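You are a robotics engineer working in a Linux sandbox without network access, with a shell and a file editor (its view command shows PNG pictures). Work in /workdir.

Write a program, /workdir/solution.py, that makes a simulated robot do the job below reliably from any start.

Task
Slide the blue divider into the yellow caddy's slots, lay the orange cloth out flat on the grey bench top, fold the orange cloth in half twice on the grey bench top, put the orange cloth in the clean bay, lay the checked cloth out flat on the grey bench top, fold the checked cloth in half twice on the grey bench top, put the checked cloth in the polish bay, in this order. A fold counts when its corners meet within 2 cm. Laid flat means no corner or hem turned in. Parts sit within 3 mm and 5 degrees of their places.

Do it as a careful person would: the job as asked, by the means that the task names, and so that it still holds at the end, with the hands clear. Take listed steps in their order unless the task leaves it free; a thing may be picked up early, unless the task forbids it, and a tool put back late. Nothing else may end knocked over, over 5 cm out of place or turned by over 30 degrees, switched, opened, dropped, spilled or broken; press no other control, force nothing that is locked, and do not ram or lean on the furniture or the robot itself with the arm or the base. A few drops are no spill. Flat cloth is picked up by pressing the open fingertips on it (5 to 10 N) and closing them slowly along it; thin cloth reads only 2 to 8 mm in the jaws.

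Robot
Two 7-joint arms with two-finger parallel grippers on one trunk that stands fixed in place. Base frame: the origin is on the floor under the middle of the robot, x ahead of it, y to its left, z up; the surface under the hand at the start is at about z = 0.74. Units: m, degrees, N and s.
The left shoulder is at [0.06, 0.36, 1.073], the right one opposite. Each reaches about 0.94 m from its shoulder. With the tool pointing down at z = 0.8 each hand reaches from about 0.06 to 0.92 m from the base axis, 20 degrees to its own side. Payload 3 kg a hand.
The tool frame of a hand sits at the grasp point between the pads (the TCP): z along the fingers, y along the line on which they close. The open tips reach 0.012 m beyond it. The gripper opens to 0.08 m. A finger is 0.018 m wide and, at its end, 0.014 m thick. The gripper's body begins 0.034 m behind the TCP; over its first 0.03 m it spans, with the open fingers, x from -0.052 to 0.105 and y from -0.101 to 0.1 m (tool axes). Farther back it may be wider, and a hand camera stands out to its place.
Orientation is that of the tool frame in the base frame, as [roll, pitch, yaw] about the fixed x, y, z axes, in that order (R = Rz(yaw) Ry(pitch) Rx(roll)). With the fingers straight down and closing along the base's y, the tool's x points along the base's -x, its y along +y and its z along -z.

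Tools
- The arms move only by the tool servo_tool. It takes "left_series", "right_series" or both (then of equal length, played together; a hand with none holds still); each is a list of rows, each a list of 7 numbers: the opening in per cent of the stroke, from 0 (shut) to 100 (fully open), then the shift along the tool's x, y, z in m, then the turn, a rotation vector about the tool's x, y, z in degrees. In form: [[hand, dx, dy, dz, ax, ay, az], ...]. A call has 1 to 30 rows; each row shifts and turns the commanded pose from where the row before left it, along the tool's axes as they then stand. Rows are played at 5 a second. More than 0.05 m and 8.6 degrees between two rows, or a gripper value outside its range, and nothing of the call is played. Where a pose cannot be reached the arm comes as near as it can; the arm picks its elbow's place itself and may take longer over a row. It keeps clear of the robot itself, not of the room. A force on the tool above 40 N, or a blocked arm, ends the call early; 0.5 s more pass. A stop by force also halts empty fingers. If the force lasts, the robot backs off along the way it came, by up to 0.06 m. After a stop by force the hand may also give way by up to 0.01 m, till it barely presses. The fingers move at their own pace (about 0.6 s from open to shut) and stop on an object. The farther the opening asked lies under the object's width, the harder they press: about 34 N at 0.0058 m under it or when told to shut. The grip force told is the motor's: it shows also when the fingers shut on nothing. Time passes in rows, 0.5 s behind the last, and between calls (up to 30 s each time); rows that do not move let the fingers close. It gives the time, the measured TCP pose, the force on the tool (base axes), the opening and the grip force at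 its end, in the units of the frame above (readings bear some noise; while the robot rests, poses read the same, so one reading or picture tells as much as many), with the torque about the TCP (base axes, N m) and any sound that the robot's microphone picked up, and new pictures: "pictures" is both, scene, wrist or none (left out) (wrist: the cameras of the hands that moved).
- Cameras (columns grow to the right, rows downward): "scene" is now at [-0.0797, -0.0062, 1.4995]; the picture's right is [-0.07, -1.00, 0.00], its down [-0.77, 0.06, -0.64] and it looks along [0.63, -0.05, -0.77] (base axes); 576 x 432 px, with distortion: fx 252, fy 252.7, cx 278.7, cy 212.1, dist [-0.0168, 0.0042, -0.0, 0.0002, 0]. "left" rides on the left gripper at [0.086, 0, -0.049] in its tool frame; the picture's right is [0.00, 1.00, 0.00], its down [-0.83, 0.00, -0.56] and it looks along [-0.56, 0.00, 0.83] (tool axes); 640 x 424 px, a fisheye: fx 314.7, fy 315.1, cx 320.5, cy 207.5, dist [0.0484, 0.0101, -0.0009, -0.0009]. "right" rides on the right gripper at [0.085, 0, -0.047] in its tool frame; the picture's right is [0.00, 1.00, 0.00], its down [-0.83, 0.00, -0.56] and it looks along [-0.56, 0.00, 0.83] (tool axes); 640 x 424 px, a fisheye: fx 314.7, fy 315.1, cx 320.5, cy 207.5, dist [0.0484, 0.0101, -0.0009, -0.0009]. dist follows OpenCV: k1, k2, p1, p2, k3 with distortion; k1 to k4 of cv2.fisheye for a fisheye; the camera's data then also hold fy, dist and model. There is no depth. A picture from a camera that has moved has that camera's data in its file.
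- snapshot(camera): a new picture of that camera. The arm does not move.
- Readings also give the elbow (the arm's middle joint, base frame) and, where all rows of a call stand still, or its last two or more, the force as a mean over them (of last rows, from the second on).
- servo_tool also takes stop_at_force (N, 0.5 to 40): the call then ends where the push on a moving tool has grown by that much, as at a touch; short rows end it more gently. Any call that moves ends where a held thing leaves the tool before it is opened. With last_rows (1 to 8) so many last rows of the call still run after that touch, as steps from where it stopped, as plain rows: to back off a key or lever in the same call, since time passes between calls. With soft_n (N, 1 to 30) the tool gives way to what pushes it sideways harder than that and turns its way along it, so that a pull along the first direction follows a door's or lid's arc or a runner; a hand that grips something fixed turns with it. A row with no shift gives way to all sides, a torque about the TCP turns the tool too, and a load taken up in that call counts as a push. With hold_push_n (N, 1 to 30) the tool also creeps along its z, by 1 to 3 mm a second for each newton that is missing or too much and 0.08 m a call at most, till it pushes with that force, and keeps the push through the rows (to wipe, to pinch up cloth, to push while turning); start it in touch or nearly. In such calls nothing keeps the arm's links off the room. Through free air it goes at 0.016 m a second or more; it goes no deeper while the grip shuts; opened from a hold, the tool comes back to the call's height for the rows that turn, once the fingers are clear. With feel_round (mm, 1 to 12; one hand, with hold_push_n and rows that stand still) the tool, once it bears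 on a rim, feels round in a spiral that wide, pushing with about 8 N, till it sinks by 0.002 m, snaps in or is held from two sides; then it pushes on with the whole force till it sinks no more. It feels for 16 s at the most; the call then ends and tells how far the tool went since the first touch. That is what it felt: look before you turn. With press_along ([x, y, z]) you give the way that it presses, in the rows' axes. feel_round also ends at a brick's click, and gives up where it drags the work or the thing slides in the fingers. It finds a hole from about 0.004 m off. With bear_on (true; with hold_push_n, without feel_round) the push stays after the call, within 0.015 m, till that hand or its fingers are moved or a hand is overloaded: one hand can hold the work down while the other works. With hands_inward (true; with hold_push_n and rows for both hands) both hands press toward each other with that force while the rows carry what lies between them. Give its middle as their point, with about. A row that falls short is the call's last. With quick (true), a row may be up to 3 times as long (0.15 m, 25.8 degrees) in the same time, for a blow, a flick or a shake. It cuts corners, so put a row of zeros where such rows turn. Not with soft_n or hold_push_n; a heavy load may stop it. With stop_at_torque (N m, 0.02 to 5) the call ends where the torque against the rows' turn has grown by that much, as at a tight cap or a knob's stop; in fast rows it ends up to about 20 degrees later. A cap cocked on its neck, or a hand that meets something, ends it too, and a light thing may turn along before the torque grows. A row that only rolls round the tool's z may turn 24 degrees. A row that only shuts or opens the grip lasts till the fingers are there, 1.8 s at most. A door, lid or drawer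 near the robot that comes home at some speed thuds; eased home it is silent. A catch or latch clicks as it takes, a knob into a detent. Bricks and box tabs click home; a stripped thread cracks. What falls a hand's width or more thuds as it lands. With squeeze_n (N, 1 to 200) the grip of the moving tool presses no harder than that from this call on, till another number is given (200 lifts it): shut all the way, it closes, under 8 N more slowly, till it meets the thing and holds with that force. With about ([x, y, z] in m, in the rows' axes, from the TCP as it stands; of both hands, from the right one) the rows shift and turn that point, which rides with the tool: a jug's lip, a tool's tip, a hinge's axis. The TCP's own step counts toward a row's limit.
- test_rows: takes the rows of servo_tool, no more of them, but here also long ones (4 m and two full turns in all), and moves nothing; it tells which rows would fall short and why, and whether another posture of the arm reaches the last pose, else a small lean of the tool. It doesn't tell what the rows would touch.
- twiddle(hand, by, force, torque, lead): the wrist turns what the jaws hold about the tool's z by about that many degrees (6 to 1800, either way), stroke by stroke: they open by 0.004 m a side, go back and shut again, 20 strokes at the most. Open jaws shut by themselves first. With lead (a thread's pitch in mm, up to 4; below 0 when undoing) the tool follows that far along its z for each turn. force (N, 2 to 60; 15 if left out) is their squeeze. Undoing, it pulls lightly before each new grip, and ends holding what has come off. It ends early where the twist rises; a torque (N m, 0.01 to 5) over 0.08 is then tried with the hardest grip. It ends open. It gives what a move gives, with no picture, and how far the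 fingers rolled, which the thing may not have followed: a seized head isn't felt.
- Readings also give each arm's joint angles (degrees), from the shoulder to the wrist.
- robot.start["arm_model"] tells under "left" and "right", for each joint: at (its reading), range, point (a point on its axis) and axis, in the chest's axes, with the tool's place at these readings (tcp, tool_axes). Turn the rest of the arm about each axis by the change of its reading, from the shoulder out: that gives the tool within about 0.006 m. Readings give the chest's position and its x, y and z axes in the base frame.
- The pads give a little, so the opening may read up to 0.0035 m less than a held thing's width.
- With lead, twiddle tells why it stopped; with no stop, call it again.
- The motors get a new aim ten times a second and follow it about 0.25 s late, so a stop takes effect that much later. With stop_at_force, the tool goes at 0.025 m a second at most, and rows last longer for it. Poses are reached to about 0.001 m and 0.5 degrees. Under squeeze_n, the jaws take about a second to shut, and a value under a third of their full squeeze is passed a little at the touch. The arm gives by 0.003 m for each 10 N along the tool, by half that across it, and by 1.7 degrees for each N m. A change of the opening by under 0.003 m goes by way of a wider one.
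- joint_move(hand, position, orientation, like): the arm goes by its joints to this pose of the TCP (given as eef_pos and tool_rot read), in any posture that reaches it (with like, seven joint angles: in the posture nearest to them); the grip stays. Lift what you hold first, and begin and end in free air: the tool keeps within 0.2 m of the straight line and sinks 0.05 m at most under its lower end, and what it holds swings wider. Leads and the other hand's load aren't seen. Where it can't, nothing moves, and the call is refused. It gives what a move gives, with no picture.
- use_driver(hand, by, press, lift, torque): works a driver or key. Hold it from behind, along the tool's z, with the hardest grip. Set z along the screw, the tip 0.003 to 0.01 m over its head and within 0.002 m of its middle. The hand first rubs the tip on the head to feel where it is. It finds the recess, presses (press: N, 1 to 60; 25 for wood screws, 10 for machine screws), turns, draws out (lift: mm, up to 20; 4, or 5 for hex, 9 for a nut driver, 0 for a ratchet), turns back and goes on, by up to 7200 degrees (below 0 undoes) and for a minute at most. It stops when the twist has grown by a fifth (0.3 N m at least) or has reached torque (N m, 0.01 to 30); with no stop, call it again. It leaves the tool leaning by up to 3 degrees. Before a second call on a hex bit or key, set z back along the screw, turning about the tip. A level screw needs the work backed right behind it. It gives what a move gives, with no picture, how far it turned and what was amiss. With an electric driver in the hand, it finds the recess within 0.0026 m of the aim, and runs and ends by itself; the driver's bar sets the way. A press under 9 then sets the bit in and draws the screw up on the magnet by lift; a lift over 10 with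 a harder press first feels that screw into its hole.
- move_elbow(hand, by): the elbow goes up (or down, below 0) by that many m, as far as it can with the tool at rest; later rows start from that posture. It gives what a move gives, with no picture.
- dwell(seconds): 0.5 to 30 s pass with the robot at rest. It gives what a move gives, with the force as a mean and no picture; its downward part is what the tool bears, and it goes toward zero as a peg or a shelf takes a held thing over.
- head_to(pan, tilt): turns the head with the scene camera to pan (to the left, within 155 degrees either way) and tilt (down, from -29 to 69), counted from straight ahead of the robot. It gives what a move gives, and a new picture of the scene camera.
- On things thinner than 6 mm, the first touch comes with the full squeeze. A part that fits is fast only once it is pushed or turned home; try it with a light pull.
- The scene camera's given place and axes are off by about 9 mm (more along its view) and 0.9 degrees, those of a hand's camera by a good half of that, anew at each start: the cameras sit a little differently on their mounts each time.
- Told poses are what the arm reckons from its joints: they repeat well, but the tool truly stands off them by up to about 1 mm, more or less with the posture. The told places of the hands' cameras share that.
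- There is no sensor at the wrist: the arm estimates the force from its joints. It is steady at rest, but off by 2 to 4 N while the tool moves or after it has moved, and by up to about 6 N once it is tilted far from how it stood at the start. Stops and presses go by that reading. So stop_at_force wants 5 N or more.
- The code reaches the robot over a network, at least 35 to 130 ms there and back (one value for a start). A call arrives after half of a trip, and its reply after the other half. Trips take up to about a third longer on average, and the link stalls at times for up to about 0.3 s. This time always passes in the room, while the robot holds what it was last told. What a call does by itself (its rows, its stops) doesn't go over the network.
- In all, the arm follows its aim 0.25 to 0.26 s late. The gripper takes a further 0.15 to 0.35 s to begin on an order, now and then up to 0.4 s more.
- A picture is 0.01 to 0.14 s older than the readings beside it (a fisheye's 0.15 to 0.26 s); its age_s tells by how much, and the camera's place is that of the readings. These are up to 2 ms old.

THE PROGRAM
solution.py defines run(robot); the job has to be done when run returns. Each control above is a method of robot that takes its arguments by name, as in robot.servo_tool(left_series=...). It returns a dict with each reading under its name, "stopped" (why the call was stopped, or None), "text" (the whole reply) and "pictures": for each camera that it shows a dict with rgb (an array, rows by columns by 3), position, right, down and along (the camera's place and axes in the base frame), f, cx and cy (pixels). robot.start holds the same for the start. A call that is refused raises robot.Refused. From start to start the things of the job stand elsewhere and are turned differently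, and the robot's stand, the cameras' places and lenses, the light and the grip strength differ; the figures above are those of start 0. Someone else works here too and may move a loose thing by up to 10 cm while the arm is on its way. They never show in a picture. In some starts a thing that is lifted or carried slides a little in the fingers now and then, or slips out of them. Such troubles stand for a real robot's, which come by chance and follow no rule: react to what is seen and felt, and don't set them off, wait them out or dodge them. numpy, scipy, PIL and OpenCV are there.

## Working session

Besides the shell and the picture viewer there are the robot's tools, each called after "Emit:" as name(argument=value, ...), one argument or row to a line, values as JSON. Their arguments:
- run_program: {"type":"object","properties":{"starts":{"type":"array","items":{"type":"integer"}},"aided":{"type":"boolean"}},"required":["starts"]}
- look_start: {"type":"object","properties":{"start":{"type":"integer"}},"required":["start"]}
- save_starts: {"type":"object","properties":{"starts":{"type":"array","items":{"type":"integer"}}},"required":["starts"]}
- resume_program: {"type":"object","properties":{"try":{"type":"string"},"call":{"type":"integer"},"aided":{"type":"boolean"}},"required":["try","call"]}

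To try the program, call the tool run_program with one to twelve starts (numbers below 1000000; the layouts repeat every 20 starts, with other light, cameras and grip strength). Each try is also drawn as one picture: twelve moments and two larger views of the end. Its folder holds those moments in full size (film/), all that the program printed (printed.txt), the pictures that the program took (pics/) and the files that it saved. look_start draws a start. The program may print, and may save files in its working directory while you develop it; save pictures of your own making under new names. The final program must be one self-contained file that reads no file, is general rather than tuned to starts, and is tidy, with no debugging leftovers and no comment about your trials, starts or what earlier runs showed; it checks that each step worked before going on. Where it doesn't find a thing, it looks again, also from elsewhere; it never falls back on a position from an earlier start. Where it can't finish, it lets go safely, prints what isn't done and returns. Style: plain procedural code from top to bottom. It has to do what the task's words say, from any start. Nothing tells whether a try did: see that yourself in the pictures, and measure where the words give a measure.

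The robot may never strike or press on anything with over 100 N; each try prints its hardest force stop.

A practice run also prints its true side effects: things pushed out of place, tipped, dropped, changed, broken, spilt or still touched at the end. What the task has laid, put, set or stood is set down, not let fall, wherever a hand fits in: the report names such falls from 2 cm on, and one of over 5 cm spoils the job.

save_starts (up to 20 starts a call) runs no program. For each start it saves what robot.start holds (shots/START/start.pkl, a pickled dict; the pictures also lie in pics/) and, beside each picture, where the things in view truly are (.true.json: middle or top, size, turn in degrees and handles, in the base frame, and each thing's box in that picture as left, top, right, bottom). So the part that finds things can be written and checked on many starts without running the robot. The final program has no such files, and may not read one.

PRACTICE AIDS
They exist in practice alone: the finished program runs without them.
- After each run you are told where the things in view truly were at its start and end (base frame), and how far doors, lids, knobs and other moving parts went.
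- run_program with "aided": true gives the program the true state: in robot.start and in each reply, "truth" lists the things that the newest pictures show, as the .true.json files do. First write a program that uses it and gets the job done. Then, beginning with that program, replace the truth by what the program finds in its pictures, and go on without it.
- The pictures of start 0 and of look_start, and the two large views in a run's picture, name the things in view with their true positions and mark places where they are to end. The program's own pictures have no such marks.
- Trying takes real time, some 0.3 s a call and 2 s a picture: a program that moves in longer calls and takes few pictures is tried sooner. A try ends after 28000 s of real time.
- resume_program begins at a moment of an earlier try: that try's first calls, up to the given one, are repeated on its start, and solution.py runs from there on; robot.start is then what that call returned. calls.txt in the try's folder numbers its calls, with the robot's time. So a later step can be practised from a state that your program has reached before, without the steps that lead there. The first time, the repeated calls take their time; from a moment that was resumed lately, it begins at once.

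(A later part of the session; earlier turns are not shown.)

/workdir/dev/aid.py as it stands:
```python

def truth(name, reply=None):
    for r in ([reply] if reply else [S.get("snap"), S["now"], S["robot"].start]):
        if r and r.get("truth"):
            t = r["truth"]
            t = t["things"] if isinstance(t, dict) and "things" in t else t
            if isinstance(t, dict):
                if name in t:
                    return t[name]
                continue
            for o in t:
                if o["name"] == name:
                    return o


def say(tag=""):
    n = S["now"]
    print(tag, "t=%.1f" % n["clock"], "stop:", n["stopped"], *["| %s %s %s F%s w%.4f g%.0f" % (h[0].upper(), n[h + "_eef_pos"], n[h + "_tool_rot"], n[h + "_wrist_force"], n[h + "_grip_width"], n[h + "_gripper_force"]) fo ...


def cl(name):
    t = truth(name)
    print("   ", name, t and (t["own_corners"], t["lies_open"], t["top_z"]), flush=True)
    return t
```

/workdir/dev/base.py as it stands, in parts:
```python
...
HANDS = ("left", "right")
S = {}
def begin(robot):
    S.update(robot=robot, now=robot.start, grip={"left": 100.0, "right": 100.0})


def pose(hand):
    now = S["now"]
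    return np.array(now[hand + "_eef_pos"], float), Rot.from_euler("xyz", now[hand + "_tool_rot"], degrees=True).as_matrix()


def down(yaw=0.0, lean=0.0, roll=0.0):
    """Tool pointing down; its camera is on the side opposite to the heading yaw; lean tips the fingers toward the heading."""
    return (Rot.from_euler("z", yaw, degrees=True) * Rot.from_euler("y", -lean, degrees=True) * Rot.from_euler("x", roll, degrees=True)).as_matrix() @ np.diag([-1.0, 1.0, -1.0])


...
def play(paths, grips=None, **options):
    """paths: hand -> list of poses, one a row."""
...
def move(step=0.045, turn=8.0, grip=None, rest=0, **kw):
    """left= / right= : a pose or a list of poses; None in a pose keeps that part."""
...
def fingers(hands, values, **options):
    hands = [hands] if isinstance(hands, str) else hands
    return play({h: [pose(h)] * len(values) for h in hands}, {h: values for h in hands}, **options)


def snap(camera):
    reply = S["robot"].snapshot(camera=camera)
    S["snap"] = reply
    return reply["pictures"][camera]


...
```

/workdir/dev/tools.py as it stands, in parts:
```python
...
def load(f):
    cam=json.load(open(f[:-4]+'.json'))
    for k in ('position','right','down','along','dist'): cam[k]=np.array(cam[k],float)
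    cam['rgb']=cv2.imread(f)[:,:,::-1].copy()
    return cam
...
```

View /workdir/view/m.png

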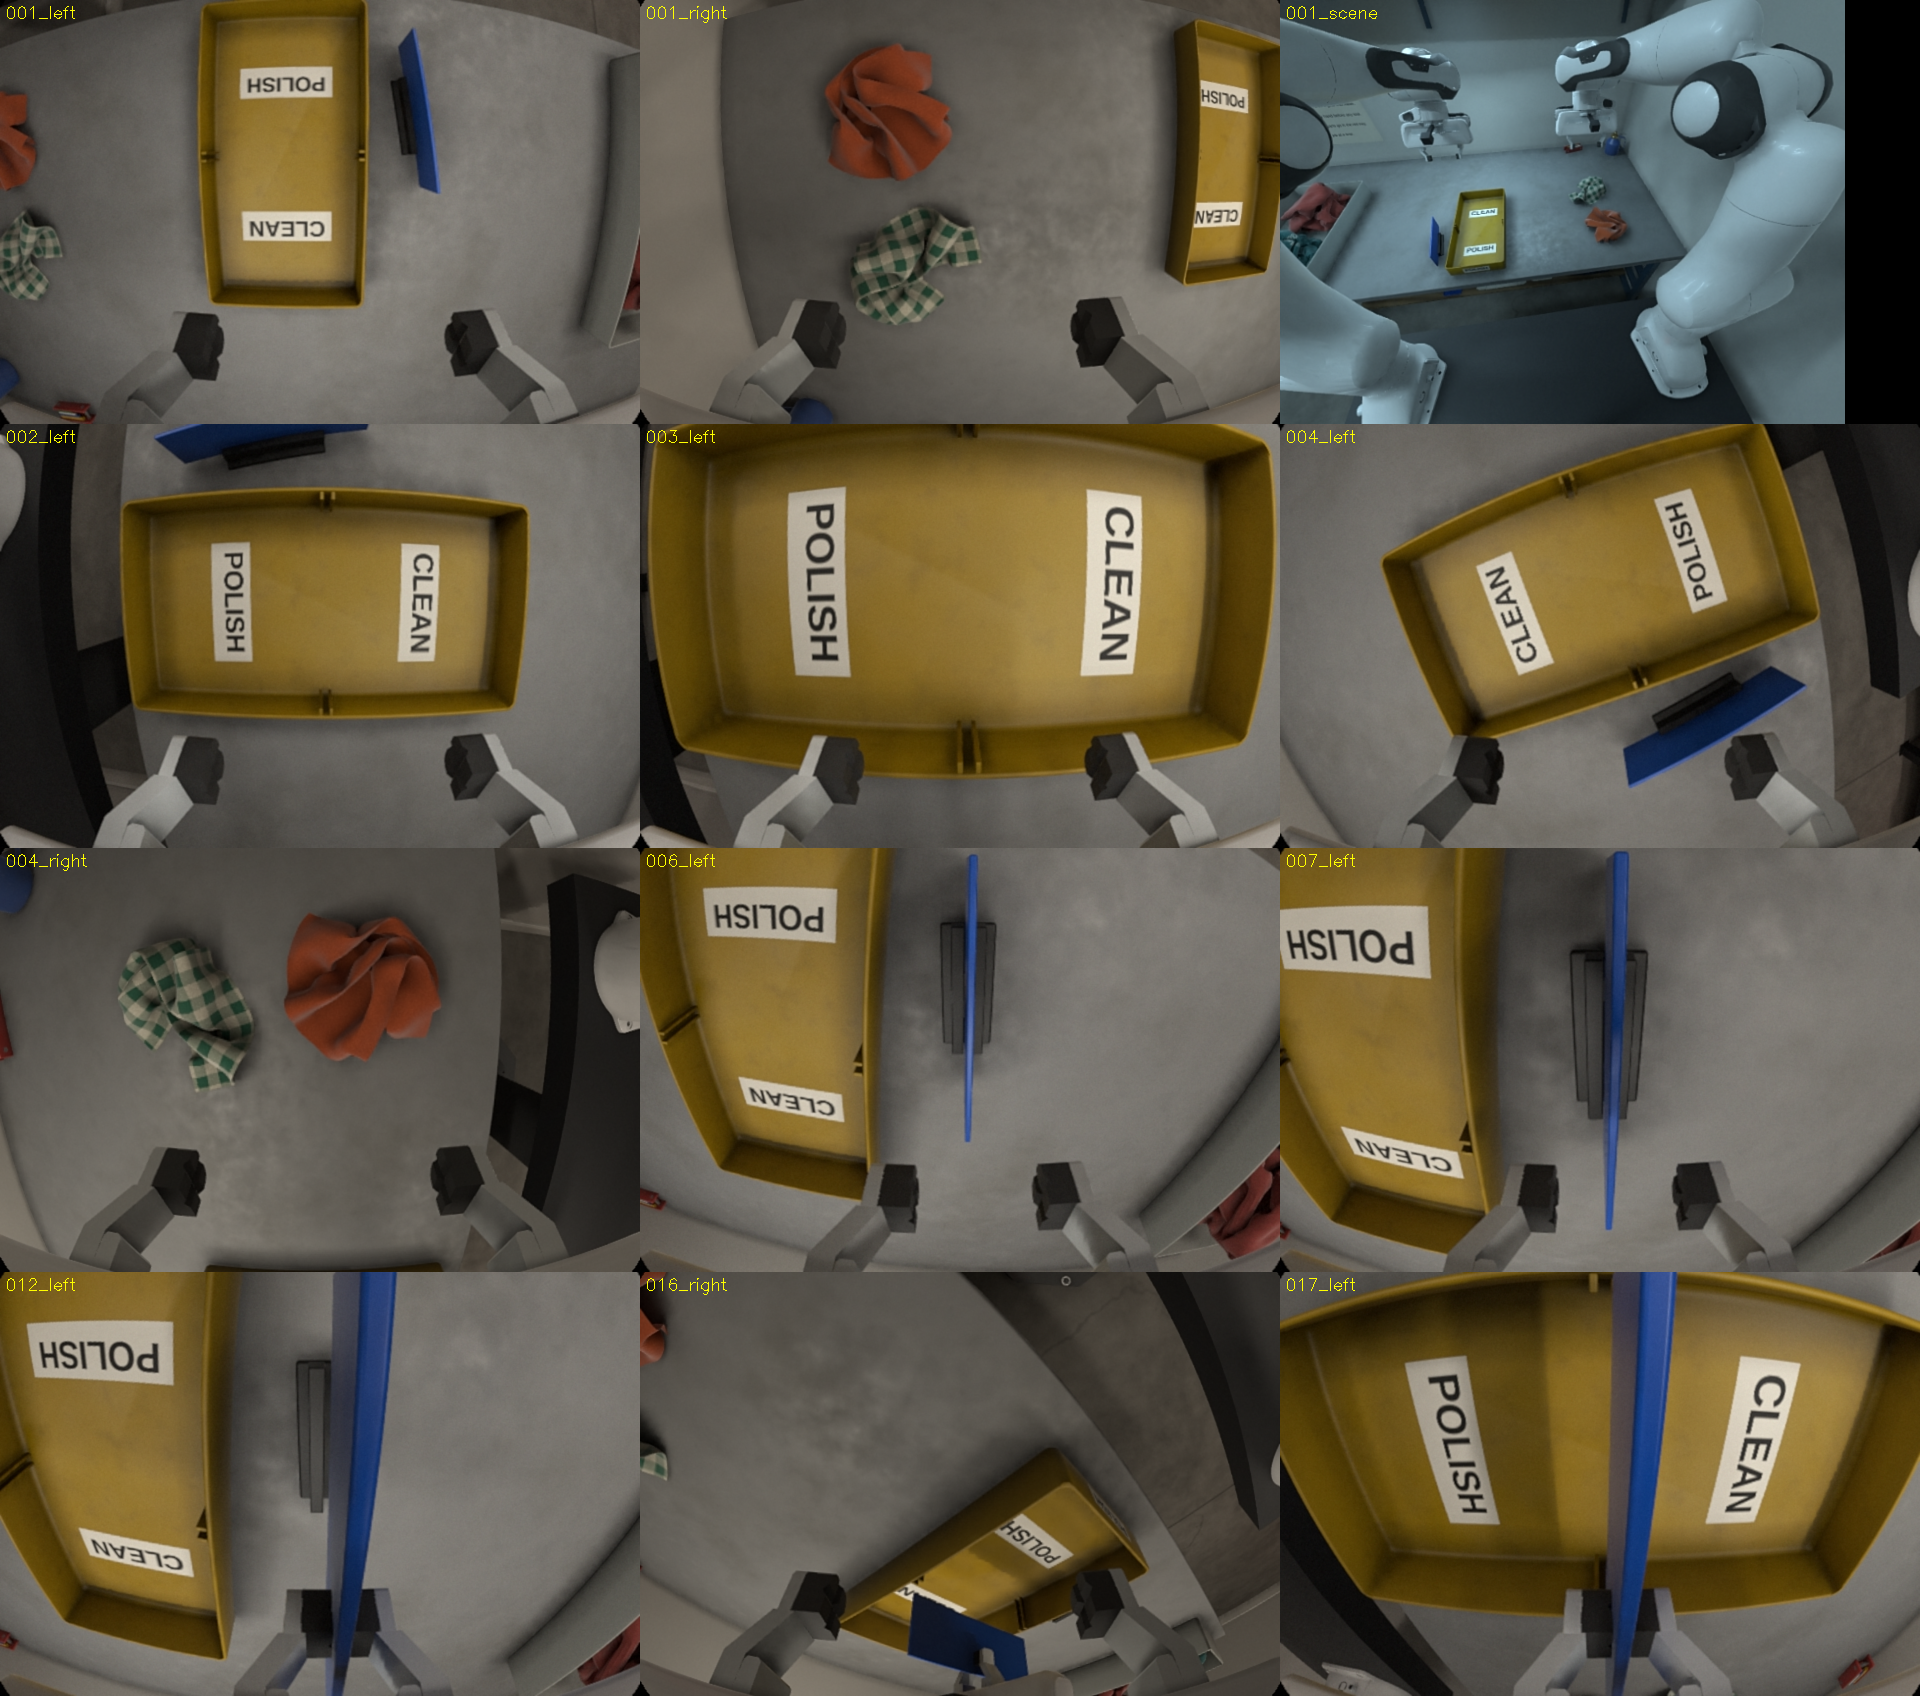

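```bash
cd /workdir/dev && python3 - <<'EOF'
import pickle
m={}
for i in range(20):
    s=pickle.load(open(f'../shots/{i}/start.pkl','rb')); m[i]=s['left_eef_pos']
open('aid.py','w').write('''
import time
STARTS=%r
LOG=open("log.txt","w")
T0=time.time()
def log(*a):
    print(*a,file=LOG,flush=True)
def start_no():
    p=np.array(S["robot"].start["left_eef_pos"])
    return min(STARTS,key=lambda i:np.linalg.norm(p-STARTS[i]))
TR={}
def note(r):
    if r and r.get("truth"):
        for o in r["truth"]: TR[o["name"]]=o
def truth(name):
    return TR.get(name)
class Spy:
    def __init__(s,r):
        s.r=r; s.start=r.start; s.Refused=r.Refused; s.n=0; note(r.start)
    def __getattr__(s,k):
        f=getattr(s.r,k)
        def g(**kw):
            out=f(**kw); s.n+=1; note(out)
            if out.get("stopped") and "as much as was asked" not in out["stopped"]: log("   STOP call",s.n,out["stopped"][:150])
            return out
        return g
def say(tag="",hands=HANDS):
    n = S["now"]
    log(tag, "#%%d t=%%.0f(%%.0f)" %% (S["robot"].n,n["clock"],time.time()-T0), *["| %%s %%s F%%s w%%.1f" %% (h[0].upper(), np.round(n[h + "_eef_pos"],3).tolist(), n[h + "_wrist_force"], 1000*n[h + "_grip_width"]) for h in hands])
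def cl(name,tag=""):
    t = truth(name)
    c=np.array(t["own_corners"])
    log("   ",tag, name[:3], np.round(c*1000).astype(int).tolist(), "open",t["lies_open"], "top",t["top_z"],"sides",np.round(1000*np.linalg.norm(c-np.roll(c,-1,0),axis=1)).astype(int).tolist())
    return c
''' % m)
EOF
cat > e4.py <<'EOF'
Z=0.74
TIP=0.012
def eye(x,y,z,yaw,lean=-24):
    R=down(yaw,lean)
    return (np.array([x,y,z])-R@np.array([0.086,0,-0.049]),R)
def unit(v): return v/np.linalg.norm(v)
def ang(v): return np.degrees(np.arctan2(v[1],v[0]))
def wrap(a,mid): return (a-mid+180)%360-180+mid
def P(xy,h): return np.array([xy[0],xy[1],Z+TIP+h])
def look(name,tag=""):
    move(right=eye(S["edge"]+0.2,S["c"]-0.26,1.17,0), left=([S["edge"]+0.2,S["c"]+0.12,1.0], down(0)),grip=100,rest=1)
    snap("right"); return cl(name,tag)
def pinch(spots,opening,push=7,rows=6,pictures=None):
    """spots: hand -> (xy, R)"""
    g=opening/0.0008
    move(**{h:[(P(xy,0.12),R),(P(xy,0.03),R)] for h,(xy,R) in spots.items()},grip=g)
    move(**{h:(P(xy,0.008),R) for h,(xy,R) in spots.items()},step=0.008)
    fingers(list(spots),[g]*4,hold_push_n=push)
    say("touch",spots)
    vals=list(np.linspace(g,0,rows+1)[1:])+[0]
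    paths={h:[(pose(h)[0]+[0,0,0.00005*(i%2)],pose(h)[1]) for i in range(1,len(vals)+1)] for h in spots}
    if S.get("hp"): fingers(list(spots),vals,hold_push_n=push,pictures=pictures)
    else: play(paths,{h:vals for h in spots},pictures=pictures)
    say("pinch",spots)
def spread(a,b,width,length,opening=40):
    """a for left, b for right"""
    yaw=ang(a-b)
    pinch({"left":(a,down(yaw-180)),"right":(b,down(yaw))},opening/1000)
    yl=S["c"]-0.13; yr=yl-width; x1=S["edge"]+0.06; x0=min(x1+length+0.07,0.73)
    L,R=down(-90),down(90)
    move(left=[(P(a,0.1),None),(P([x0-0.04,yl],length+0.04),L),(P([x0,yl],length+0.02),L)],right=[(P(b,0.1),None),(P([x0-0.04,yr],length+0.04),R),(P([x0,yr],length+0.02),R)],rest=2)
    say("hang")
    way=[(x0-0.03,length-0.04),(x1+0.06,0.04),(x1,0.006)]
    move(left=[(P([x,yl],h),L) for x,h in way],right=[(P([x,yr],h),R) for x,h in way],step=0.03)
    say("laid")
    move(left=[(P([x1,yl],0.007),L),(P([x1,yl],0.008),L),(P([x1,yl],0.009),L),(P([x1,yl],0.01),L),(P([x1,yl],0.02),L),(P([x1,yl],0.15),L)],right=[(P([x1,yr],0.007),R),(P([x1,yr],0.008),R),(P([x1,yr],0.009),R),(P([x1,yr],0.01),R),(P([x1,yr],0.02),R),(P([x1,yr],0.15),R)],grip=50)
def order(c):
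    """far-left, far-right, near-right, near-left"""
    c=c[:,:2]; m=c.mean(0)
    a=np.array([wrap(ang(p-m),-90) for p in c]); return c[np.argsort(-a)]
def run(robot):
    begin(Spy(robot))
    cad=truth("yellow wiper caddy")["centre"]; S["c"]=cad[1]-0.1; S["edge"]=cad[0]-0.22
    i=start_no()
    # opening, inset of the pinch's middle from the hem, lean at release, hold_push while closing
    V={0:(.030,.015,0,0),1:(.030,.015,20,0),2:(.030,.030,0,0),3:(.030,.030,20,0),4:(.020,.010,0,0),5:(.020,.010,20,0),
       6:(.020,.020,0,1),7:(.040,.010,0,1),8:(.040,.020,20,1),9:(.030,.005,0,1),10:(.014,.010,20,0),11:(.030,.005,20,1)}[i]
    op,ins,lean,S["hp"]=V; log("variant",V)
    k=np.array(truth("checked cloth")["centre"][:2])
    move(left=([S["edge"]+0.2,S["c"]+0.12,1.0], down(0)))
    pinch({"right":(k,down(0))},0.06)
    to=[S["edge"]+0.42,S["c"]-0.56]
    move(right=[(P(k,0.05),None),(P(to,0.05),None),(P(to,0.03),None)]); move(right=[(P(to,0.035),None),(P(to,0.04),None),(P(to,0.045),None),(P(to,0.2),None)],grip=80)
    c=look("orange cloth")[:,:2]; m=c.mean(0)
    spread(c[2]+0.02*unit(m-c[2]),c[3]+0.02*unit(m-c[3]),0.205,0.29)
    c=order(look("orange cloth","pass1"))
    u=unit(c[0]-c[1]); v=np.array([-u[1],u[0]])
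    spread(c[0]-0.018*u+0.02*v,c[1]+0.018*u+0.02*v,0.25-0.036,0.29,30)
    c=order(look("orange cloth","pass2"))
    u=unit(c[0]-c[1]+c[3]-c[2]); v=np.array([-u[1],u[0]]); yaw=ang(u)   # v points to the robot
    a,b=c[0]-0.018*u+ins*v,c[1]+0.018*u+ins*v
    A,B=c[3]-0.018*u-0.0*v,c[2]+0.018*u-0.0*v
    A,B=(A+B)/2+(a-b)/2,(A+B)/2-(a-b)/2
    L,R=down(yaw-180),down(yaw)
    pinch({"left":(a,L),"right":(b,R)},op,pictures="wrist")
    def tilt(R,t): return Rot.from_rotvec(np.radians(t)*np.array([u[0],u[1],0])).as_matrix()@R
    ts=np.linspace(0,1,13)[1:]
    def arc(a,A,R): return [(P(a+(A-0.012*v-a)*(1-np.cos(np.pi*t))/2,0.10*np.sin(np.pi*t)+0.012*t),tilt(R,-lean*t)) for t in ts]
    move(left=arc(a,A,L),right=arc(b,B,R),step=0.03,rest=1,pictures="wrist")
    say("over"); cl("orange cloth","held")
    pl,pr=pose("left"),pose("right")
    move(left=[(pl[0]+[0,0,h],None) for h in (.001,.002,.003,.004,.005)],right=[(pr[0]+[0,0,h],None) for h in (.001,.002,.003,.004,.005)],grip=50,pictures="wrist")
    cl("orange cloth","opened")
    move(left=(pl[0]+[0,0,.12],None),right=(pr[0]+[0,0,.12],None))
    c3=look("orange cloth","fold1")
    log("gaps",np.round(1000*np.linalg.norm(c3[[0,1]]-c3[[3,2]],axis=1)))
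    # second fold: right edge onto left edge
    q=order(np.array(truth("orange cloth")["corners"])); log(np.round(q,3).tolist())
    r,l=(q[1]+q[2])/2,(q[0]+q[3])/2; u=unit(l-r); v=np.array([-u[1],u[0]]); yaw=ang(u)-90
    R=down(yaw); a=r+ins*u
    pinch({"right":(a,R)},op,pictures="wrist")
    def tilt(R,t): return Rot.from_rotvec(np.radians(t)*np.array([v[0],v[1],0])).as_matrix()@R
    move(right=[(P(a+(l-0.012*u-a)*(1-np.cos(np.pi*t))/2,0.085*np.sin(np.pi*t)+0.016*t),tilt(R,0)) for t in ts],step=0.03,rest=1,pictures="wrist")
    say("over"); cl("orange cloth","held")
    pr=pose("right")
    move(right=[(pr[0]+[0,0,h],None) for h in (.001,.002,.003,.004,.005,.12)],grip=50)
    c3=look("orange cloth","fold2")
    say("end")
EOF
cat base.py aid.py e4.py > ../solution.py
```

```text
(no output)
```

Emit:
run_program(
  starts=[0,1,2,3,4,5,6,7,8,9,10,11],
  aided=true,
)

```text
start 0: the program ran to its end; ended at 104 s after 44 calls; force stops 0; side effects: none; picture: runs/005_start0/film.png
truly, at the start (base frame, m): blue divider middle [0.489, 0.421, 0.78], turned -70.0 degrees; orange cloth middle [0.412, -0.271, 0.758], its own corners [[0.389, -0.289, 0.741], [0.35, -0.206, 0.741], [0.438, -0.183, 0.741], [0.485, -0.351, 0.741]], 30% lying open; grey bench top top [0.645, 0.295, 0.74], turned 90.0 degrees; clean bay top [0.57, 0.25, 0.744], turned -180.0 degrees; checked cloth middle [0.638, -0.255, 0.757], its own corners [[0.694, -0.303, 0.744], [0.683, -0.192, 0.743], [0.63, -0.143, 0.744], [0.603, -0.316, 0.745]], 27% lying open; polish bay top [0.38, 0.25, 0.744], turned -180.0 degrees; yellow wiper caddy middle [0.475, 0.25, 0.767], turned -180.0 degrees; divider rest middle [0.489, 0.421, 0.751], turned -70.0 degrees
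truly, at the end (base frame, m): blue divider middle [0.489, 0.421, 0.78], turned -70.0 degrees; orange cloth middle [0.411, -0.241, 0.757], its own corners [[0.377, -0.285, 0.745], [0.346, -0.212, 0.741], [0.431, -0.17, 0.741], [0.465, -0.271, 0.741]], 20% lying open; grey bench top top [0.645, 0.295, 0.74], turned 90.0 degrees; clean bay top [0.57, 0.25, 0.744], turned -180.0 degrees; checked cloth middle [0.665, -0.379, 0.756], its own corners [[0.709, -0.351, 0.741], [0.67, -0.278, 0.741], [0.604, -0.297, 0.746], [0.643, -0.458, 0.741]], 24% lying open; polish bay top [0.38, 0.25, 0.744], turned -180.0 degrees; yellow wiper caddy middle [0.475, 0.25, 0.767], turned -180.0 degrees; divider rest middle [0.489, 0.421, 0.751], turned -70.0 degrees

start 1: the program ran to its end; ended at 109 s after 44 calls; force stops 0; side effects: none; picture: runs/005_start1/film.png
truly, at the start (base frame, m): blue divider middle [0.526, 0.439, 0.78], turned -90.0 degrees; orange cloth middle [0.512, -0.271, 0.758], its own corners [[0.489, -0.289, 0.741], [0.45, -0.206, 0.741], [0.538, -0.183, 0.741], [0.585, -0.351, 0.741]], 30% lying open; grey bench top top [0.745, 0.295, 0.74], turned 90.0 degrees; clean bay top [0.67, 0.25, 0.744], turned -180.0 degrees; checked cloth middle [0.738, -0.255, 0.757], its own corners [[0.794, -0.303, 0.744], [0.783, -0.192, 0.743], [0.73, -0.143, 0.744], [0.703, -0.316, 0.745]], 27% lying open; polish bay top [0.48, 0.25, 0.744], turned -180.0 degrees; yellow wiper caddy middle [0.575, 0.25, 0.767], turned -180.0 degrees; divider rest middle [0.526, 0.439, 0.751], turned -90.0 degrees
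truly, at the end (base frame, m): blue divider middle [0.526, 0.439, 0.78], turned -90.0 degrees; orange cloth middle [0.546, -0.005, 0.752], its own corners [[0.588, -0.086, 0.741], [0.542, 0.033, 0.741], [0.416, 0.034, 0.748], [0.655, -0.002, 0.742]], 30% lying open; grey bench top top [0.745, 0.295, 0.74], turned 90.0 degrees; clean bay top [0.67, 0.25, 0.744], turned -180.0 degrees; checked cloth middle [0.77, -0.399, 0.756], its own corners [[0.77, -0.34, 0.741], [0.798, -0.374, 0.745], [0.763, -0.319, 0.741], [0.725, -0.454, 0.741]], 23% lying open; polish bay top [0.48, 0.25, 0.744], turned -180.0 degrees; yellow wiper caddy middle [0.575, 0.25, 0.767], turned -180.0 degrees; divider rest middle [0.526, 0.439, 0.751], turned -90.0 degrees

start 2: the program ran to its end; ended at 109 s after 44 calls; force stops 1, the hardest at 40 N; side effects: none; picture: runs/005_start2/film.png
truly, at the start (base frame, m): blue divider middle [0.589, 0.407, 0.78], turned -92.0 degrees; orange cloth middle [0.512, -0.271, 0.758], its own corners [[0.489, -0.289, 0.741], [0.45, -0.206, 0.741], [0.538, -0.183, 0.741], [0.585, -0.351, 0.741]], 30% lying open; grey bench top top [0.745, 0.295, 0.74], turned 90.0 degrees; clean bay top [0.67, 0.25, 0.744], turned -180.0 degrees; checked cloth middle [0.738, -0.255, 0.757], its own corners [[0.794, -0.303, 0.744], [0.783, -0.192, 0.743], [0.73, -0.143, 0.744], [0.703, -0.316, 0.745]], 27% lying open; polish bay top [0.48, 0.25, 0.744], turned -180.0 degrees; yellow wiper caddy middle [0.575, 0.25, 0.767], turned -180.0 degrees; divider rest middle [0.589, 0.407, 0.751], turned -92.0 degrees
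truly, at the end (base frame, m): blue divider middle [0.589, 0.407, 0.78], turned -92.0 degrees; orange cloth middle [0.541, 0.019, 0.753], its own corners [[0.673, 0.026, 0.741], [0.53, 0.036, 0.741], [0.404, 0.054, 0.749], [0.636, 0.037, 0.743]], 30% lying open; grey bench top top [0.745, 0.295, 0.74], turned 90.0 degrees; clean bay top [0.67, 0.25, 0.744], turned -180.0 degrees; checked cloth middle [0.77, -0.392, 0.758], its own corners [[0.814, -0.367, 0.741], [0.762, -0.357, 0.743], [0.764, -0.313, 0.741], [0.726, -0.46, 0.741]], 20% lying open; polish bay top [0.48, 0.25, 0.744], turned -180.0 degrees; yellow wiper caddy middle [0.575, 0.25, 0.767], turned -180.0 degrees; divider rest middle [0.589, 0.407, 0.751], turned -92.0 degrees

start 3: the program ran to its end; ended at 102 s after 44 calls; force stops 0; side effects: none; picture: runs/005_start3/film.png
truly, at the start (base frame, m): blue divider middle [0.602, 0.448, 0.78], turned -110.0 degrees; orange cloth middle [0.512, -0.271, 0.758], its own corners [[0.488, -0.289, 0.741], [0.45, -0.206, 0.741], [0.538, -0.183, 0.741], [0.585, -0.351, 0.741]], 30% lying open; grey bench top top [0.745, 0.295, 0.74], turned 90.0 degrees; clean bay top [0.67, 0.25, 0.744], turned 180.0 degrees; checked cloth middle [0.738, -0.256, 0.757], its own corners [[0.794, -0.304, 0.744], [0.783, -0.193, 0.743], [0.73, -0.143, 0.744], [0.703, -0.317, 0.745]], 27% lying open; polish bay top [0.48, 0.25, 0.744], turned 180.0 degrees; yellow wiper caddy middle [0.575, 0.25, 0.767], turned 180.0 degrees; divider rest middle [0.602, 0.448, 0.751], turned -110.0 degrees
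truly, at the end (base frame, m): blue divider middle [0.602, 0.448, 0.78], turned -110.0 degrees; orange cloth middle [0.475, -0.018, 0.754], its own corners [[0.495, -0.022, 0.778], [0.534, 0.004, 0.741], [0.432, 0.044, 0.748], [0.502, -0.026, 0.771]], 24% lying open; grey bench top top [0.745, 0.295, 0.74], turned 90.0 degrees; clean bay top [0.67, 0.25, 0.744], turned 180.0 degrees; checked cloth middle [0.768, -0.391, 0.758], its own corners [[0.804, -0.369, 0.741], [0.762, -0.333, 0.741], [0.76, -0.321, 0.741], [0.735, -0.455, 0.741]], 20% lying open; polish bay top [0.48, 0.25, 0.744], turned 180.0 degrees; yellow wiper caddy middle [0.575, 0.25, 0.767], turned 180.0 degrees; divider rest middle [0.602, 0.448, 0.751], turned -110.0 degrees

start 4: the program ran to its end; ended at 102 s after 44 calls; force stops 0; side effects: none; picture: runs/005_start4/film.png
truly, at the start (base frame, m): blue divider middle [0.44, 0.369, 0.78], turned -91.0 degrees; orange cloth middle [0.462, -0.321, 0.758], its own corners [[0.439, -0.339, 0.741], [0.4, -0.256, 0.741], [0.488, -0.233, 0.741], [0.535, -0.401, 0.741]], 30% lying open; grey bench top top [0.695, 0.245, 0.74], turned 90.0 degrees; clean bay top [0.62, 0.2, 0.744], turned -180.0 degrees; checked cloth middle [0.688, -0.305, 0.757], its own corners [[0.744, -0.353, 0.744], [0.733, -0.242, 0.743], [0.68, -0.193, 0.744], [0.653, -0.366, 0.745]], 27% lying open; polish bay top [0.43, 0.2, 0.744], turned -180.0 degrees; yellow wiper caddy middle [0.525, 0.2, 0.767], turned -180.0 degrees; divider rest middle [0.44, 0.369, 0.751], turned -91.0 degrees
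truly, at the end (base frame, m): blue divider middle [0.44, 0.369, 0.78], turned -91.0 degrees; orange cloth middle [0.449, -0.14, 0.746], its own corners [[0.569, -0.273, 0.741], [0.545, 0.001, 0.741], [0.402, 0.0, 0.748], [0.382, -0.258, 0.758]], 67% lying open; grey bench top top [0.695, 0.245, 0.74], turned 90.0 degrees; clean bay top [0.62, 0.2, 0.744], turned -180.0 degrees; checked cloth middle [0.713, -0.433, 0.756], its own corners [[0.75, -0.407, 0.741], [0.716, -0.334, 0.741], [0.65, -0.362, 0.744], [0.676, -0.506, 0.741]], 23% lying open; polish bay top [0.43, 0.2, 0.744], turned -180.0 degrees; yellow wiper caddy middle [0.525, 0.2, 0.767], turned -180.0 degrees; divider rest middle [0.44, 0.369, 0.751], turned -91.0 degrees

start 5: the program ran to its end; ended at 121 s after 44 calls; force stops 0; side effects: none; picture: runs/005_start5/film.png
truly, at the start (base frame, m): blue divider middle [0.511, 0.443, 0.78], turned -91.0 degrees; orange cloth middle [0.462, -0.271, 0.758], its own corners [[0.439, -0.289, 0.741], [0.4, -0.206, 0.741], [0.488, -0.183, 0.741], [0.535, -0.351, 0.741]], 30% lying open; grey bench top top [0.695, 0.295, 0.74], turned 90.0 degrees; clean bay top [0.62, 0.25, 0.744], turned -180.0 degrees; checked cloth middle [0.688, -0.255, 0.757], its own corners [[0.744, -0.303, 0.744], [0.733, -0.192, 0.743], [0.68, -0.143, 0.744], [0.653, -0.316, 0.745]], 27% lying open; polish bay top [0.43, 0.25, 0.744], turned -180.0 degrees; yellow wiper caddy middle [0.525, 0.25, 0.767], turned -180.0 degrees; divider rest middle [0.511, 0.443, 0.751], turned -91.0 degrees
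truly, at the end (base frame, m): blue divider middle [0.511, 0.443, 0.78], turned -91.0 degrees; orange cloth middle [0.465, -0.173, 0.749], its own corners [[0.452, -0.146, 0.749], [0.527, -0.132, 0.753], [0.577, -0.204, 0.741], [0.539, -0.267, 0.756]], 33% lying open; grey bench top top [0.695, 0.295, 0.74], turned 90.0 degrees; clean bay top [0.62, 0.25, 0.744], turned -180.0 degrees; checked cloth middle [0.711, -0.376, 0.756], its own corners [[0.749, -0.343, 0.741], [0.702, -0.275, 0.741], [0.649, -0.308, 0.741], [0.674, -0.451, 0.741]], 22% lying open; polish bay top [0.43, 0.25, 0.744], turned -180.0 degrees; yellow wiper caddy middle [0.525, 0.25, 0.767], turned -180.0 degrees; divider rest middle [0.511, 0.443, 0.751], turned -91.0 degrees

start 6: the program ran to its end; ended at 110 s after 44 calls; force stops 0; side effects: none; picture: runs/005_start6/film.png
truly, at the start (base frame, m): blue divider middle [0.488, 0.399, 0.78], turned -96.0 degrees; orange cloth middle [0.462, -0.271, 0.758], its own corners [[0.439, -0.289, 0.741], [0.4, -0.206, 0.741], [0.488, -0.183, 0.741], [0.535, -0.351, 0.741]], 30% lying open; grey bench top top [0.695, 0.295, 0.74], turned 90.0 degrees; clean bay top [0.62, 0.25, 0.744], turned -180.0 degrees; checked cloth middle [0.688, -0.255, 0.757], its own corners [[0.744, -0.303, 0.744], [0.733, -0.192, 0.743], [0.68, -0.143, 0.744], [0.653, -0.316, 0.745]], 27% lying open; polish bay top [0.43, 0.25, 0.744], turned -180.0 degrees; yellow wiper caddy middle [0.525, 0.25, 0.767], turned -180.0 degrees; divider rest middle [0.488, 0.399, 0.751], turned -96.0 degrees
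truly, at the end (base frame, m): blue divider middle [0.488, 0.399, 0.78], turned -96.0 degrees; orange cloth middle [0.428, -0.035, 0.753], its own corners [[0.495, -0.086, 0.752], [0.555, -0.024, 0.742], [0.384, 0.036, 0.741], [0.446, -0.052, 0.753]], 26% lying open; grey bench top top [0.695, 0.295, 0.74], turned 90.0 degrees; clean bay top [0.62, 0.25, 0.744], turned -180.0 degrees; checked cloth middle [0.711, -0.379, 0.755], its own corners [[0.751, -0.341, 0.741], [0.693, -0.282, 0.741], [0.677, -0.322, 0.741], [0.68, -0.449, 0.741]], 22% lying open; polish bay top [0.43, 0.25, 0.744], turned -180.0 degrees; yellow wiper caddy middle [0.525, 0.25, 0.767], turned -180.0 degrees; divider rest middle [0.488, 0.399, 0.751], turned -96.0 degrees

start 7: the program ran to its end; ended at 106 s after 44 calls; force stops 0; side effects: none; picture: runs/005_start7/film.png
truly, at the start (base frame, m): blue divider middle [0.537, 0.366, 0.78], turned -104.0 degrees; orange cloth middle [0.462, -0.321, 0.758], its own corners [[0.439, -0.339, 0.741], [0.4, -0.256, 0.741], [0.488, -0.233, 0.741], [0.535, -0.401, 0.741]], 30% lying open; grey bench top top [0.695, 0.245, 0.74], turned 90.0 degrees; clean bay top [0.62, 0.2, 0.744], turned -180.0 degrees; checked cloth middle [0.688, -0.305, 0.757], its own corners [[0.744, -0.353, 0.744], [0.733, -0.242, 0.743], [0.68, -0.193, 0.744], [0.653, -0.366, 0.745]], 27% lying open; polish bay top [0.43, 0.2, 0.744], turned -180.0 degrees; yellow wiper caddy middle [0.525, 0.2, 0.767], turned -180.0 degrees; divider rest middle [0.537, 0.366, 0.751], turned -104.0 degrees
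truly, at the end (base frame, m): blue divider middle [0.537, 0.366, 0.78], turned -104.0 degrees; orange cloth middle [0.442, -0.078, 0.749], its own corners [[0.447, -0.099, 0.75], [0.542, 0.009, 0.742], [0.386, -0.002, 0.75], [0.327, -0.076, 0.741]], 36% lying open; grey bench top top [0.695, 0.245, 0.74], turned 90.0 degrees; clean bay top [0.62, 0.2, 0.744], turned -180.0 degrees; checked cloth middle [0.713, -0.429, 0.756], its own corners [[0.756, -0.4, 0.741], [0.708, -0.333, 0.742], [0.644, -0.361, 0.746], [0.671, -0.503, 0.741]], 23% lying open; polish bay top [0.43, 0.2, 0.744], turned -180.0 degrees; yellow wiper caddy middle [0.525, 0.2, 0.767], turned -180.0 degrees; divider rest middle [0.537, 0.366, 0.751], turned -104.0 degrees

start 8: the program ran to its end; ended at 106 s after 44 calls; force stops 0; side effects: none; picture: runs/005_start8/film.png
truly, at the start (base frame, m): blue divider middle [0.445, 0.351, 0.78], turned -103.0 degrees; orange cloth middle [0.462, -0.321, 0.758], its own corners [[0.439, -0.339, 0.741], [0.4, -0.256, 0.741], [0.488, -0.233, 0.741], [0.535, -0.401, 0.741]], 30% lying open; grey bench top top [0.695, 0.245, 0.74], turned 90.0 degrees; clean bay top [0.62, 0.2, 0.744], turned -180.0 degrees; checked cloth middle [0.688, -0.305, 0.757], its own corners [[0.744, -0.353, 0.744], [0.733, -0.242, 0.743], [0.68, -0.193, 0.744], [0.653, -0.366, 0.745]], 27% lying open; polish bay top [0.43, 0.2, 0.744], turned -180.0 degrees; yellow wiper caddy middle [0.525, 0.2, 0.767], turned -180.0 degrees; divider rest middle [0.445, 0.351, 0.751], turned -103.0 degrees
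truly, at the end (base frame, m): blue divider middle [0.445, 0.351, 0.78], turned -103.0 degrees; orange cloth middle [0.51, -0.229, 0.755], its own corners [[0.481, -0.252, 0.741], [0.468, -0.273, 0.741], [0.597, -0.175, 0.741], [0.386, -0.268, 0.741]], 26% lying open; grey bench top top [0.695, 0.245, 0.74], turned 90.0 degrees; clean bay top [0.62, 0.2, 0.744], turned -180.0 degrees; checked cloth middle [0.72, -0.442, 0.757], its own corners [[0.758, -0.421, 0.741], [0.718, -0.397, 0.743], [0.716, -0.361, 0.741], [0.686, -0.504, 0.741]], 22% lying open; polish bay top [0.43, 0.2, 0.744], turned -180.0 degrees; yellow wiper caddy middle [0.525, 0.2, 0.767], turned -180.0 degrees; divider rest middle [0.445, 0.351, 0.751], turned -103.0 degrees

start 9: the program ran to its end; ended at 109 s after 44 calls; force stops 0; side effects: none; picture: runs/005_start9/film.png
truly, at the start (base frame, m): blue divider middle [0.46, 0.365, 0.78], turned -90.0 degrees; orange cloth middle [0.462, -0.321, 0.758], its own corners [[0.439, -0.339, 0.741], [0.4, -0.256, 0.741], [0.488, -0.233, 0.741], [0.535, -0.401, 0.741]], 30% lying open; grey bench top top [0.695, 0.245, 0.74], turned 90.0 degrees; clean bay top [0.62, 0.2, 0.744], turned -180.0 degrees; checked cloth middle [0.688, -0.305, 0.757], its own corners [[0.744, -0.353, 0.744], [0.733, -0.242, 0.743], [0.68, -0.193, 0.744], [0.653, -0.366, 0.745]], 27% lying open; polish bay top [0.43, 0.2, 0.744], turned -180.0 degrees; yellow wiper caddy middle [0.525, 0.2, 0.767], turned -180.0 degrees; divider rest middle [0.46, 0.365, 0.751], turned -90.0 degrees
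truly, at the end (base frame, m): blue divider middle [0.46, 0.365, 0.78], turned -90.0 degrees; orange cloth middle [0.454, -0.138, 0.746], its own corners [[0.568, -0.28, 0.743], [0.554, -0.005, 0.741], [0.399, -0.002, 0.744], [0.406, -0.256, 0.745]], 66% lying open; grey bench top top [0.695, 0.245, 0.74], turned 90.0 degrees; clean bay top [0.62, 0.2, 0.744], turned -180.0 degrees; checked cloth middle [0.715, -0.442, 0.757], its own corners [[0.76, -0.417, 0.741], [0.71, -0.395, 0.747], [0.706, -0.364, 0.741], [0.675, -0.506, 0.741]], 21% lying open; polish bay top [0.43, 0.2, 0.744], turned -180.0 degrees; yellow wiper caddy middle [0.525, 0.2, 0.767], turned -180.0 degrees; divider rest middle [0.46, 0.365, 0.751], turned -90.0 degrees

start 10: the program ran to its end; ended at 110 s after 44 calls; force stops 0; side effects: none; picture: runs/005_start10/film.png
truly, at the start (base frame, m): blue divider middle [0.489, 0.349, 0.78], turned -58.0 degrees; orange cloth middle [0.412, -0.371, 0.758], its own corners [[0.389, -0.389, 0.741], [0.35, -0.306, 0.741], [0.438, -0.283, 0.741], [0.485, -0.451, 0.741]], 30% lying open; grey bench top top [0.645, 0.195, 0.74], turned 90.0 degrees; clean bay top [0.57, 0.15, 0.744], turned -180.0 degrees; checked cloth middle [0.638, -0.355, 0.757], its own corners [[0.694, -0.403, 0.744], [0.683, -0.292, 0.743], [0.63, -0.243, 0.744], [0.603, -0.416, 0.745]], 27% lying open; polish bay top [0.38, 0.15, 0.744], turned -180.0 degrees; yellow wiper caddy middle [0.475, 0.15, 0.767], turned -180.0 degrees; divider rest middle [0.489, 0.349, 0.751], turned -58.0 degrees
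truly, at the end (base frame, m): blue divider middle [0.489, 0.349, 0.78], turned -58.0 degrees; orange cloth middle [0.385, -0.352, 0.753], its own corners [[0.372, -0.362, 0.741], [0.336, -0.337, 0.741], [0.456, -0.256, 0.743], [0.445, -0.421, 0.741]], 28% lying open; grey bench top top [0.645, 0.195, 0.74], turned 90.0 degrees; clean bay top [0.57, 0.15, 0.744], turned -180.0 degrees; checked cloth middle [0.665, -0.476, 0.758], its own corners [[0.709, -0.441, 0.741], [0.654, -0.38, 0.742], [0.635, -0.411, 0.741], [0.621, -0.55, 0.741]], 22% lying open; polish bay top [0.38, 0.15, 0.744], turned -180.0 degrees; yellow wiper caddy middle [0.475, 0.15, 0.767], turned -180.0 degrees

start 11: the program ran to its end; ended at 109 s after 44 calls; force stops 0; side effects: none; picture: runs/005_start11/film.png
truly, at the start (base frame, m): blue divider middle [0.551, 0.437, 0.78], turned -94.0 degrees; orange cloth middle [0.512, -0.271, 0.758], its own corners [[0.488, -0.289, 0.741], [0.45, -0.206, 0.741], [0.538, -0.183, 0.741], [0.585, -0.351, 0.741]], 30% lying open; grey bench top top [0.745, 0.295, 0.74], turned 90.0 degrees; clean bay top [0.67, 0.25, 0.744], turned 180.0 degrees; checked cloth middle [0.738, -0.256, 0.757], its own corners [[0.794, -0.304, 0.744], [0.783, -0.193, 0.743], [0.73, -0.143, 0.744], [0.703, -0.317, 0.745]], 27% lying open; polish bay top [0.48, 0.25, 0.744], turned 180.0 degrees; yellow wiper caddy middle [0.575, 0.25, 0.767], turned 180.0 degrees; divider rest middle [0.551, 0.437, 0.751], turned -94.0 degrees
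truly, at the end (base frame, m): blue divider middle [0.551, 0.437, 0.78], turned -94.0 degrees; orange cloth middle [0.47, -0.033, 0.749], its own corners [[0.365, -0.141, 0.764], [0.494, 0.039, 0.767], [0.431, -0.006, 0.761], [0.464, -0.137, 0.766]], 39% lying open; grey bench top top [0.745, 0.295, 0.74], turned 90.0 degrees; clean bay top [0.67, 0.25, 0.744], turned 180.0 degrees; checked cloth middle [0.77, -0.391, 0.756], its own corners [[0.772, -0.334, 0.741], [0.767, -0.341, 0.743], [0.769, -0.319, 0.741], [0.715, -0.448, 0.741]], 22% lying open; polish bay top [0.48, 0.25, 0.744], turned 180.0 degrees; yellow wiper caddy middle [0.575, 0.25, 0.767], turned 180.0 degrees; divider rest middle [0.551, 0.437, 0.751], turned -94.0 degrees
```

```bash
cd /workdir; ls runs; cat runs/005_start0/log.txt
```

```text
002_start0
003_start0
004_start0
004_start10
004_start15
004_start17
005_start0
005_start1
005_start10
005_start11
005_start2
005_start3
005_start4
005_start5
005_start6
005_start7
005_start8
005_start9
variant (0.03, 0.015, 0, 0)
touch #4 t=5(21) | R [0.638, -0.255, 0.757] F[1.5, -0.5, 7.1] w59.9
pinch #5 t=9(47) | R [0.638, -0.255, 0.757] F[1.2, 0.7, 5.0] w6.5
     ora [[389, -289, 741], [350, -206, 741], [438, -183, 741], [485, -351, 741]] open 0.3 top 0.792 sides [92, 91, 174, 114]
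touch #12 t=23(93) | L [0.433, -0.18, 0.802] F[0.8, -0.1, 1.4] w40.0 | R [0.474, -0.33, 0.785] F[0.2, 0.2, 0.3] w39.7
pinch #13 t=26(102) | L [0.433, -0.18, 0.802] F[1.0, -0.2, 1.4] w0.0 | R [0.473, -0.33, 0.785] F[0.3, 1.0, 0.0] w0.0
hang #14 t=27(109) | L [0.433, -0.18, 0.802] F[0.0, -0.1, 0.5] w0.0 | R [0.473, -0.333, 0.818] F[0.2, 0.3, -0.5] w0.0
laid #15 t=33(116) | L [0.315, 0.02, 0.758] F[0.2, -0.5, 0.6] w0.0 | R [0.315, -0.184, 0.759] F[0.1, 0.8, 0.4] w0.0
    pass1 ora [[389, -289, 741], [350, -206, 741], [438, -183, 741], [486, -351, 741]] open 0.3 top 0.792 sides [92, 91, 175, 115]
   STOP call 20 stopped in row 17 (right hand): the arm was blocked (forearm on something outside); the commanded pose is now the measured one
touch #21 t=50(142) | L [0.425, -0.187, 0.785] F[-0.5, 0.0, 2.6] w30.2 | R [0.465, -0.33, 0.788] F[0.1, 0.5, 1.0] w30.2
pinch #22 t=53(149) | L [0.425, -0.187, 0.785] F[-0.6, 0.1, 2.3] w0.0 | R [0.465, -0.33, 0.788] F[0.4, 0.2, 0.5] w0.0
   STOP call 23 stopped in row 1 (right hand): the arm was blocked (forearm on something outside); the commanded pose is now the measured one
hang #23 t=55(156) | L [0.425, -0.187, 0.785] F[-1.0, 0.4, 0.3] w0.0 | R [0.464, -0.329, 0.788] F[-0.1, -0.8, -0.1] w0.0
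laid #24 t=61(165) | L [0.315, 0.02, 0.758] F[0.7, 0.4, 0.6] w0.0 | R [0.315, -0.194, 0.758] F[-0.2, 0.5, -0.3] w0.0
    pass2 ora [[389, -289, 741], [350, -206, 741], [438, -183, 741], [486, -351, 741]] open 0.3 top 0.792 sides [92, 91, 175, 115]
   STOP call 29 stopped in row 16 (right hand): the arm was blocked (forearm on something outside); the commanded pose is now the measured one
touch #30 t=77(187) | L [0.431, -0.179, 0.794] F[-0.6, -1.0, 2.2] w30.2 | R [0.469, -0.327, 0.8] F[0.3, -0.1, 0.6] w30.2
pinch #31 t=79(193) | L [0.431, -0.179, 0.794] F[-0.5, -0.9, 2.3] w0.0 | R [0.469, -0.327, 0.8] F[0.5, -0.6, 0.6] w0.0
   STOP call 32 stopped in row 1 (right hand): the arm was blocked (forearm on something outside); the commanded pose is now the measured one
over #32 t=81(199) | L [0.431, -0.18, 0.794] F[0.4, -0.6, -0.3] w0.0 | R [0.469, -0.327, 0.799] F[-0.4, 0.1, -0.1] w0.0
    held ora [[389, -289, 741], [350, -206, 741], [438, -183, 741], [486, -351, 741]] open 0.3 top 0.792 sides [92, 91, 175, 115]
    opened ora [[389, -289, 741], [350, -206, 741], [438, -183, 741], [486, -351, 741]] open 0.3 top 0.792 sides [92, 91, 175, 115]
   STOP call 34 stopped in row 1 (right hand): the arm was blocked (forearm on something outside); the commanded pose is now the measured one
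    fold1 ora [[389, -289, 741], [350, -206, 741], [438, -183, 741], [486, -351, 741]] open 0.3 top 0.792 sides [92, 91, 175, 115]
gaps [115.  91.]
[[0.5, -0.215], [0.486, -0.351], [0.37, -0.321], [0.35, -0.206]]
touch #39 t=92(232) | R [0.428, -0.321, 0.756] F[-0.6, -0.1, 5.5] w30.2
pinch #40 t=96(266) | R [0.428, -0.321, 0.755] F[1.1, 0.8, 4.5] w2.4
over #41 t=99(294) | L [0.454, 0.27, 0.999] F[0.4, -0.2, 0.4] w79.9 | R [0.425, -0.223, 0.766] F[0.3, 0.4, 1.1] w2.4
    held ora [[380, -285, 743], [346, -209, 741], [441, -175, 741], [465, -272, 741]] open 0.19 top 0.794 sides [83, 101, 100, 86]
    fold2 ora [[377, -285, 745], [346, -212, 741], [431, -170, 741], [465, -271, 741]] open 0.2 top 0.793 sides [79, 95, 107, 89]
end #44 t=104(312) | L [0.455, 0.27, 1.0] F[0.0, 0.0, 1.1] w79.9 | R [0.514, -0.11, 1.091] F[0.8, -0.5, -0.9] w79.9
```

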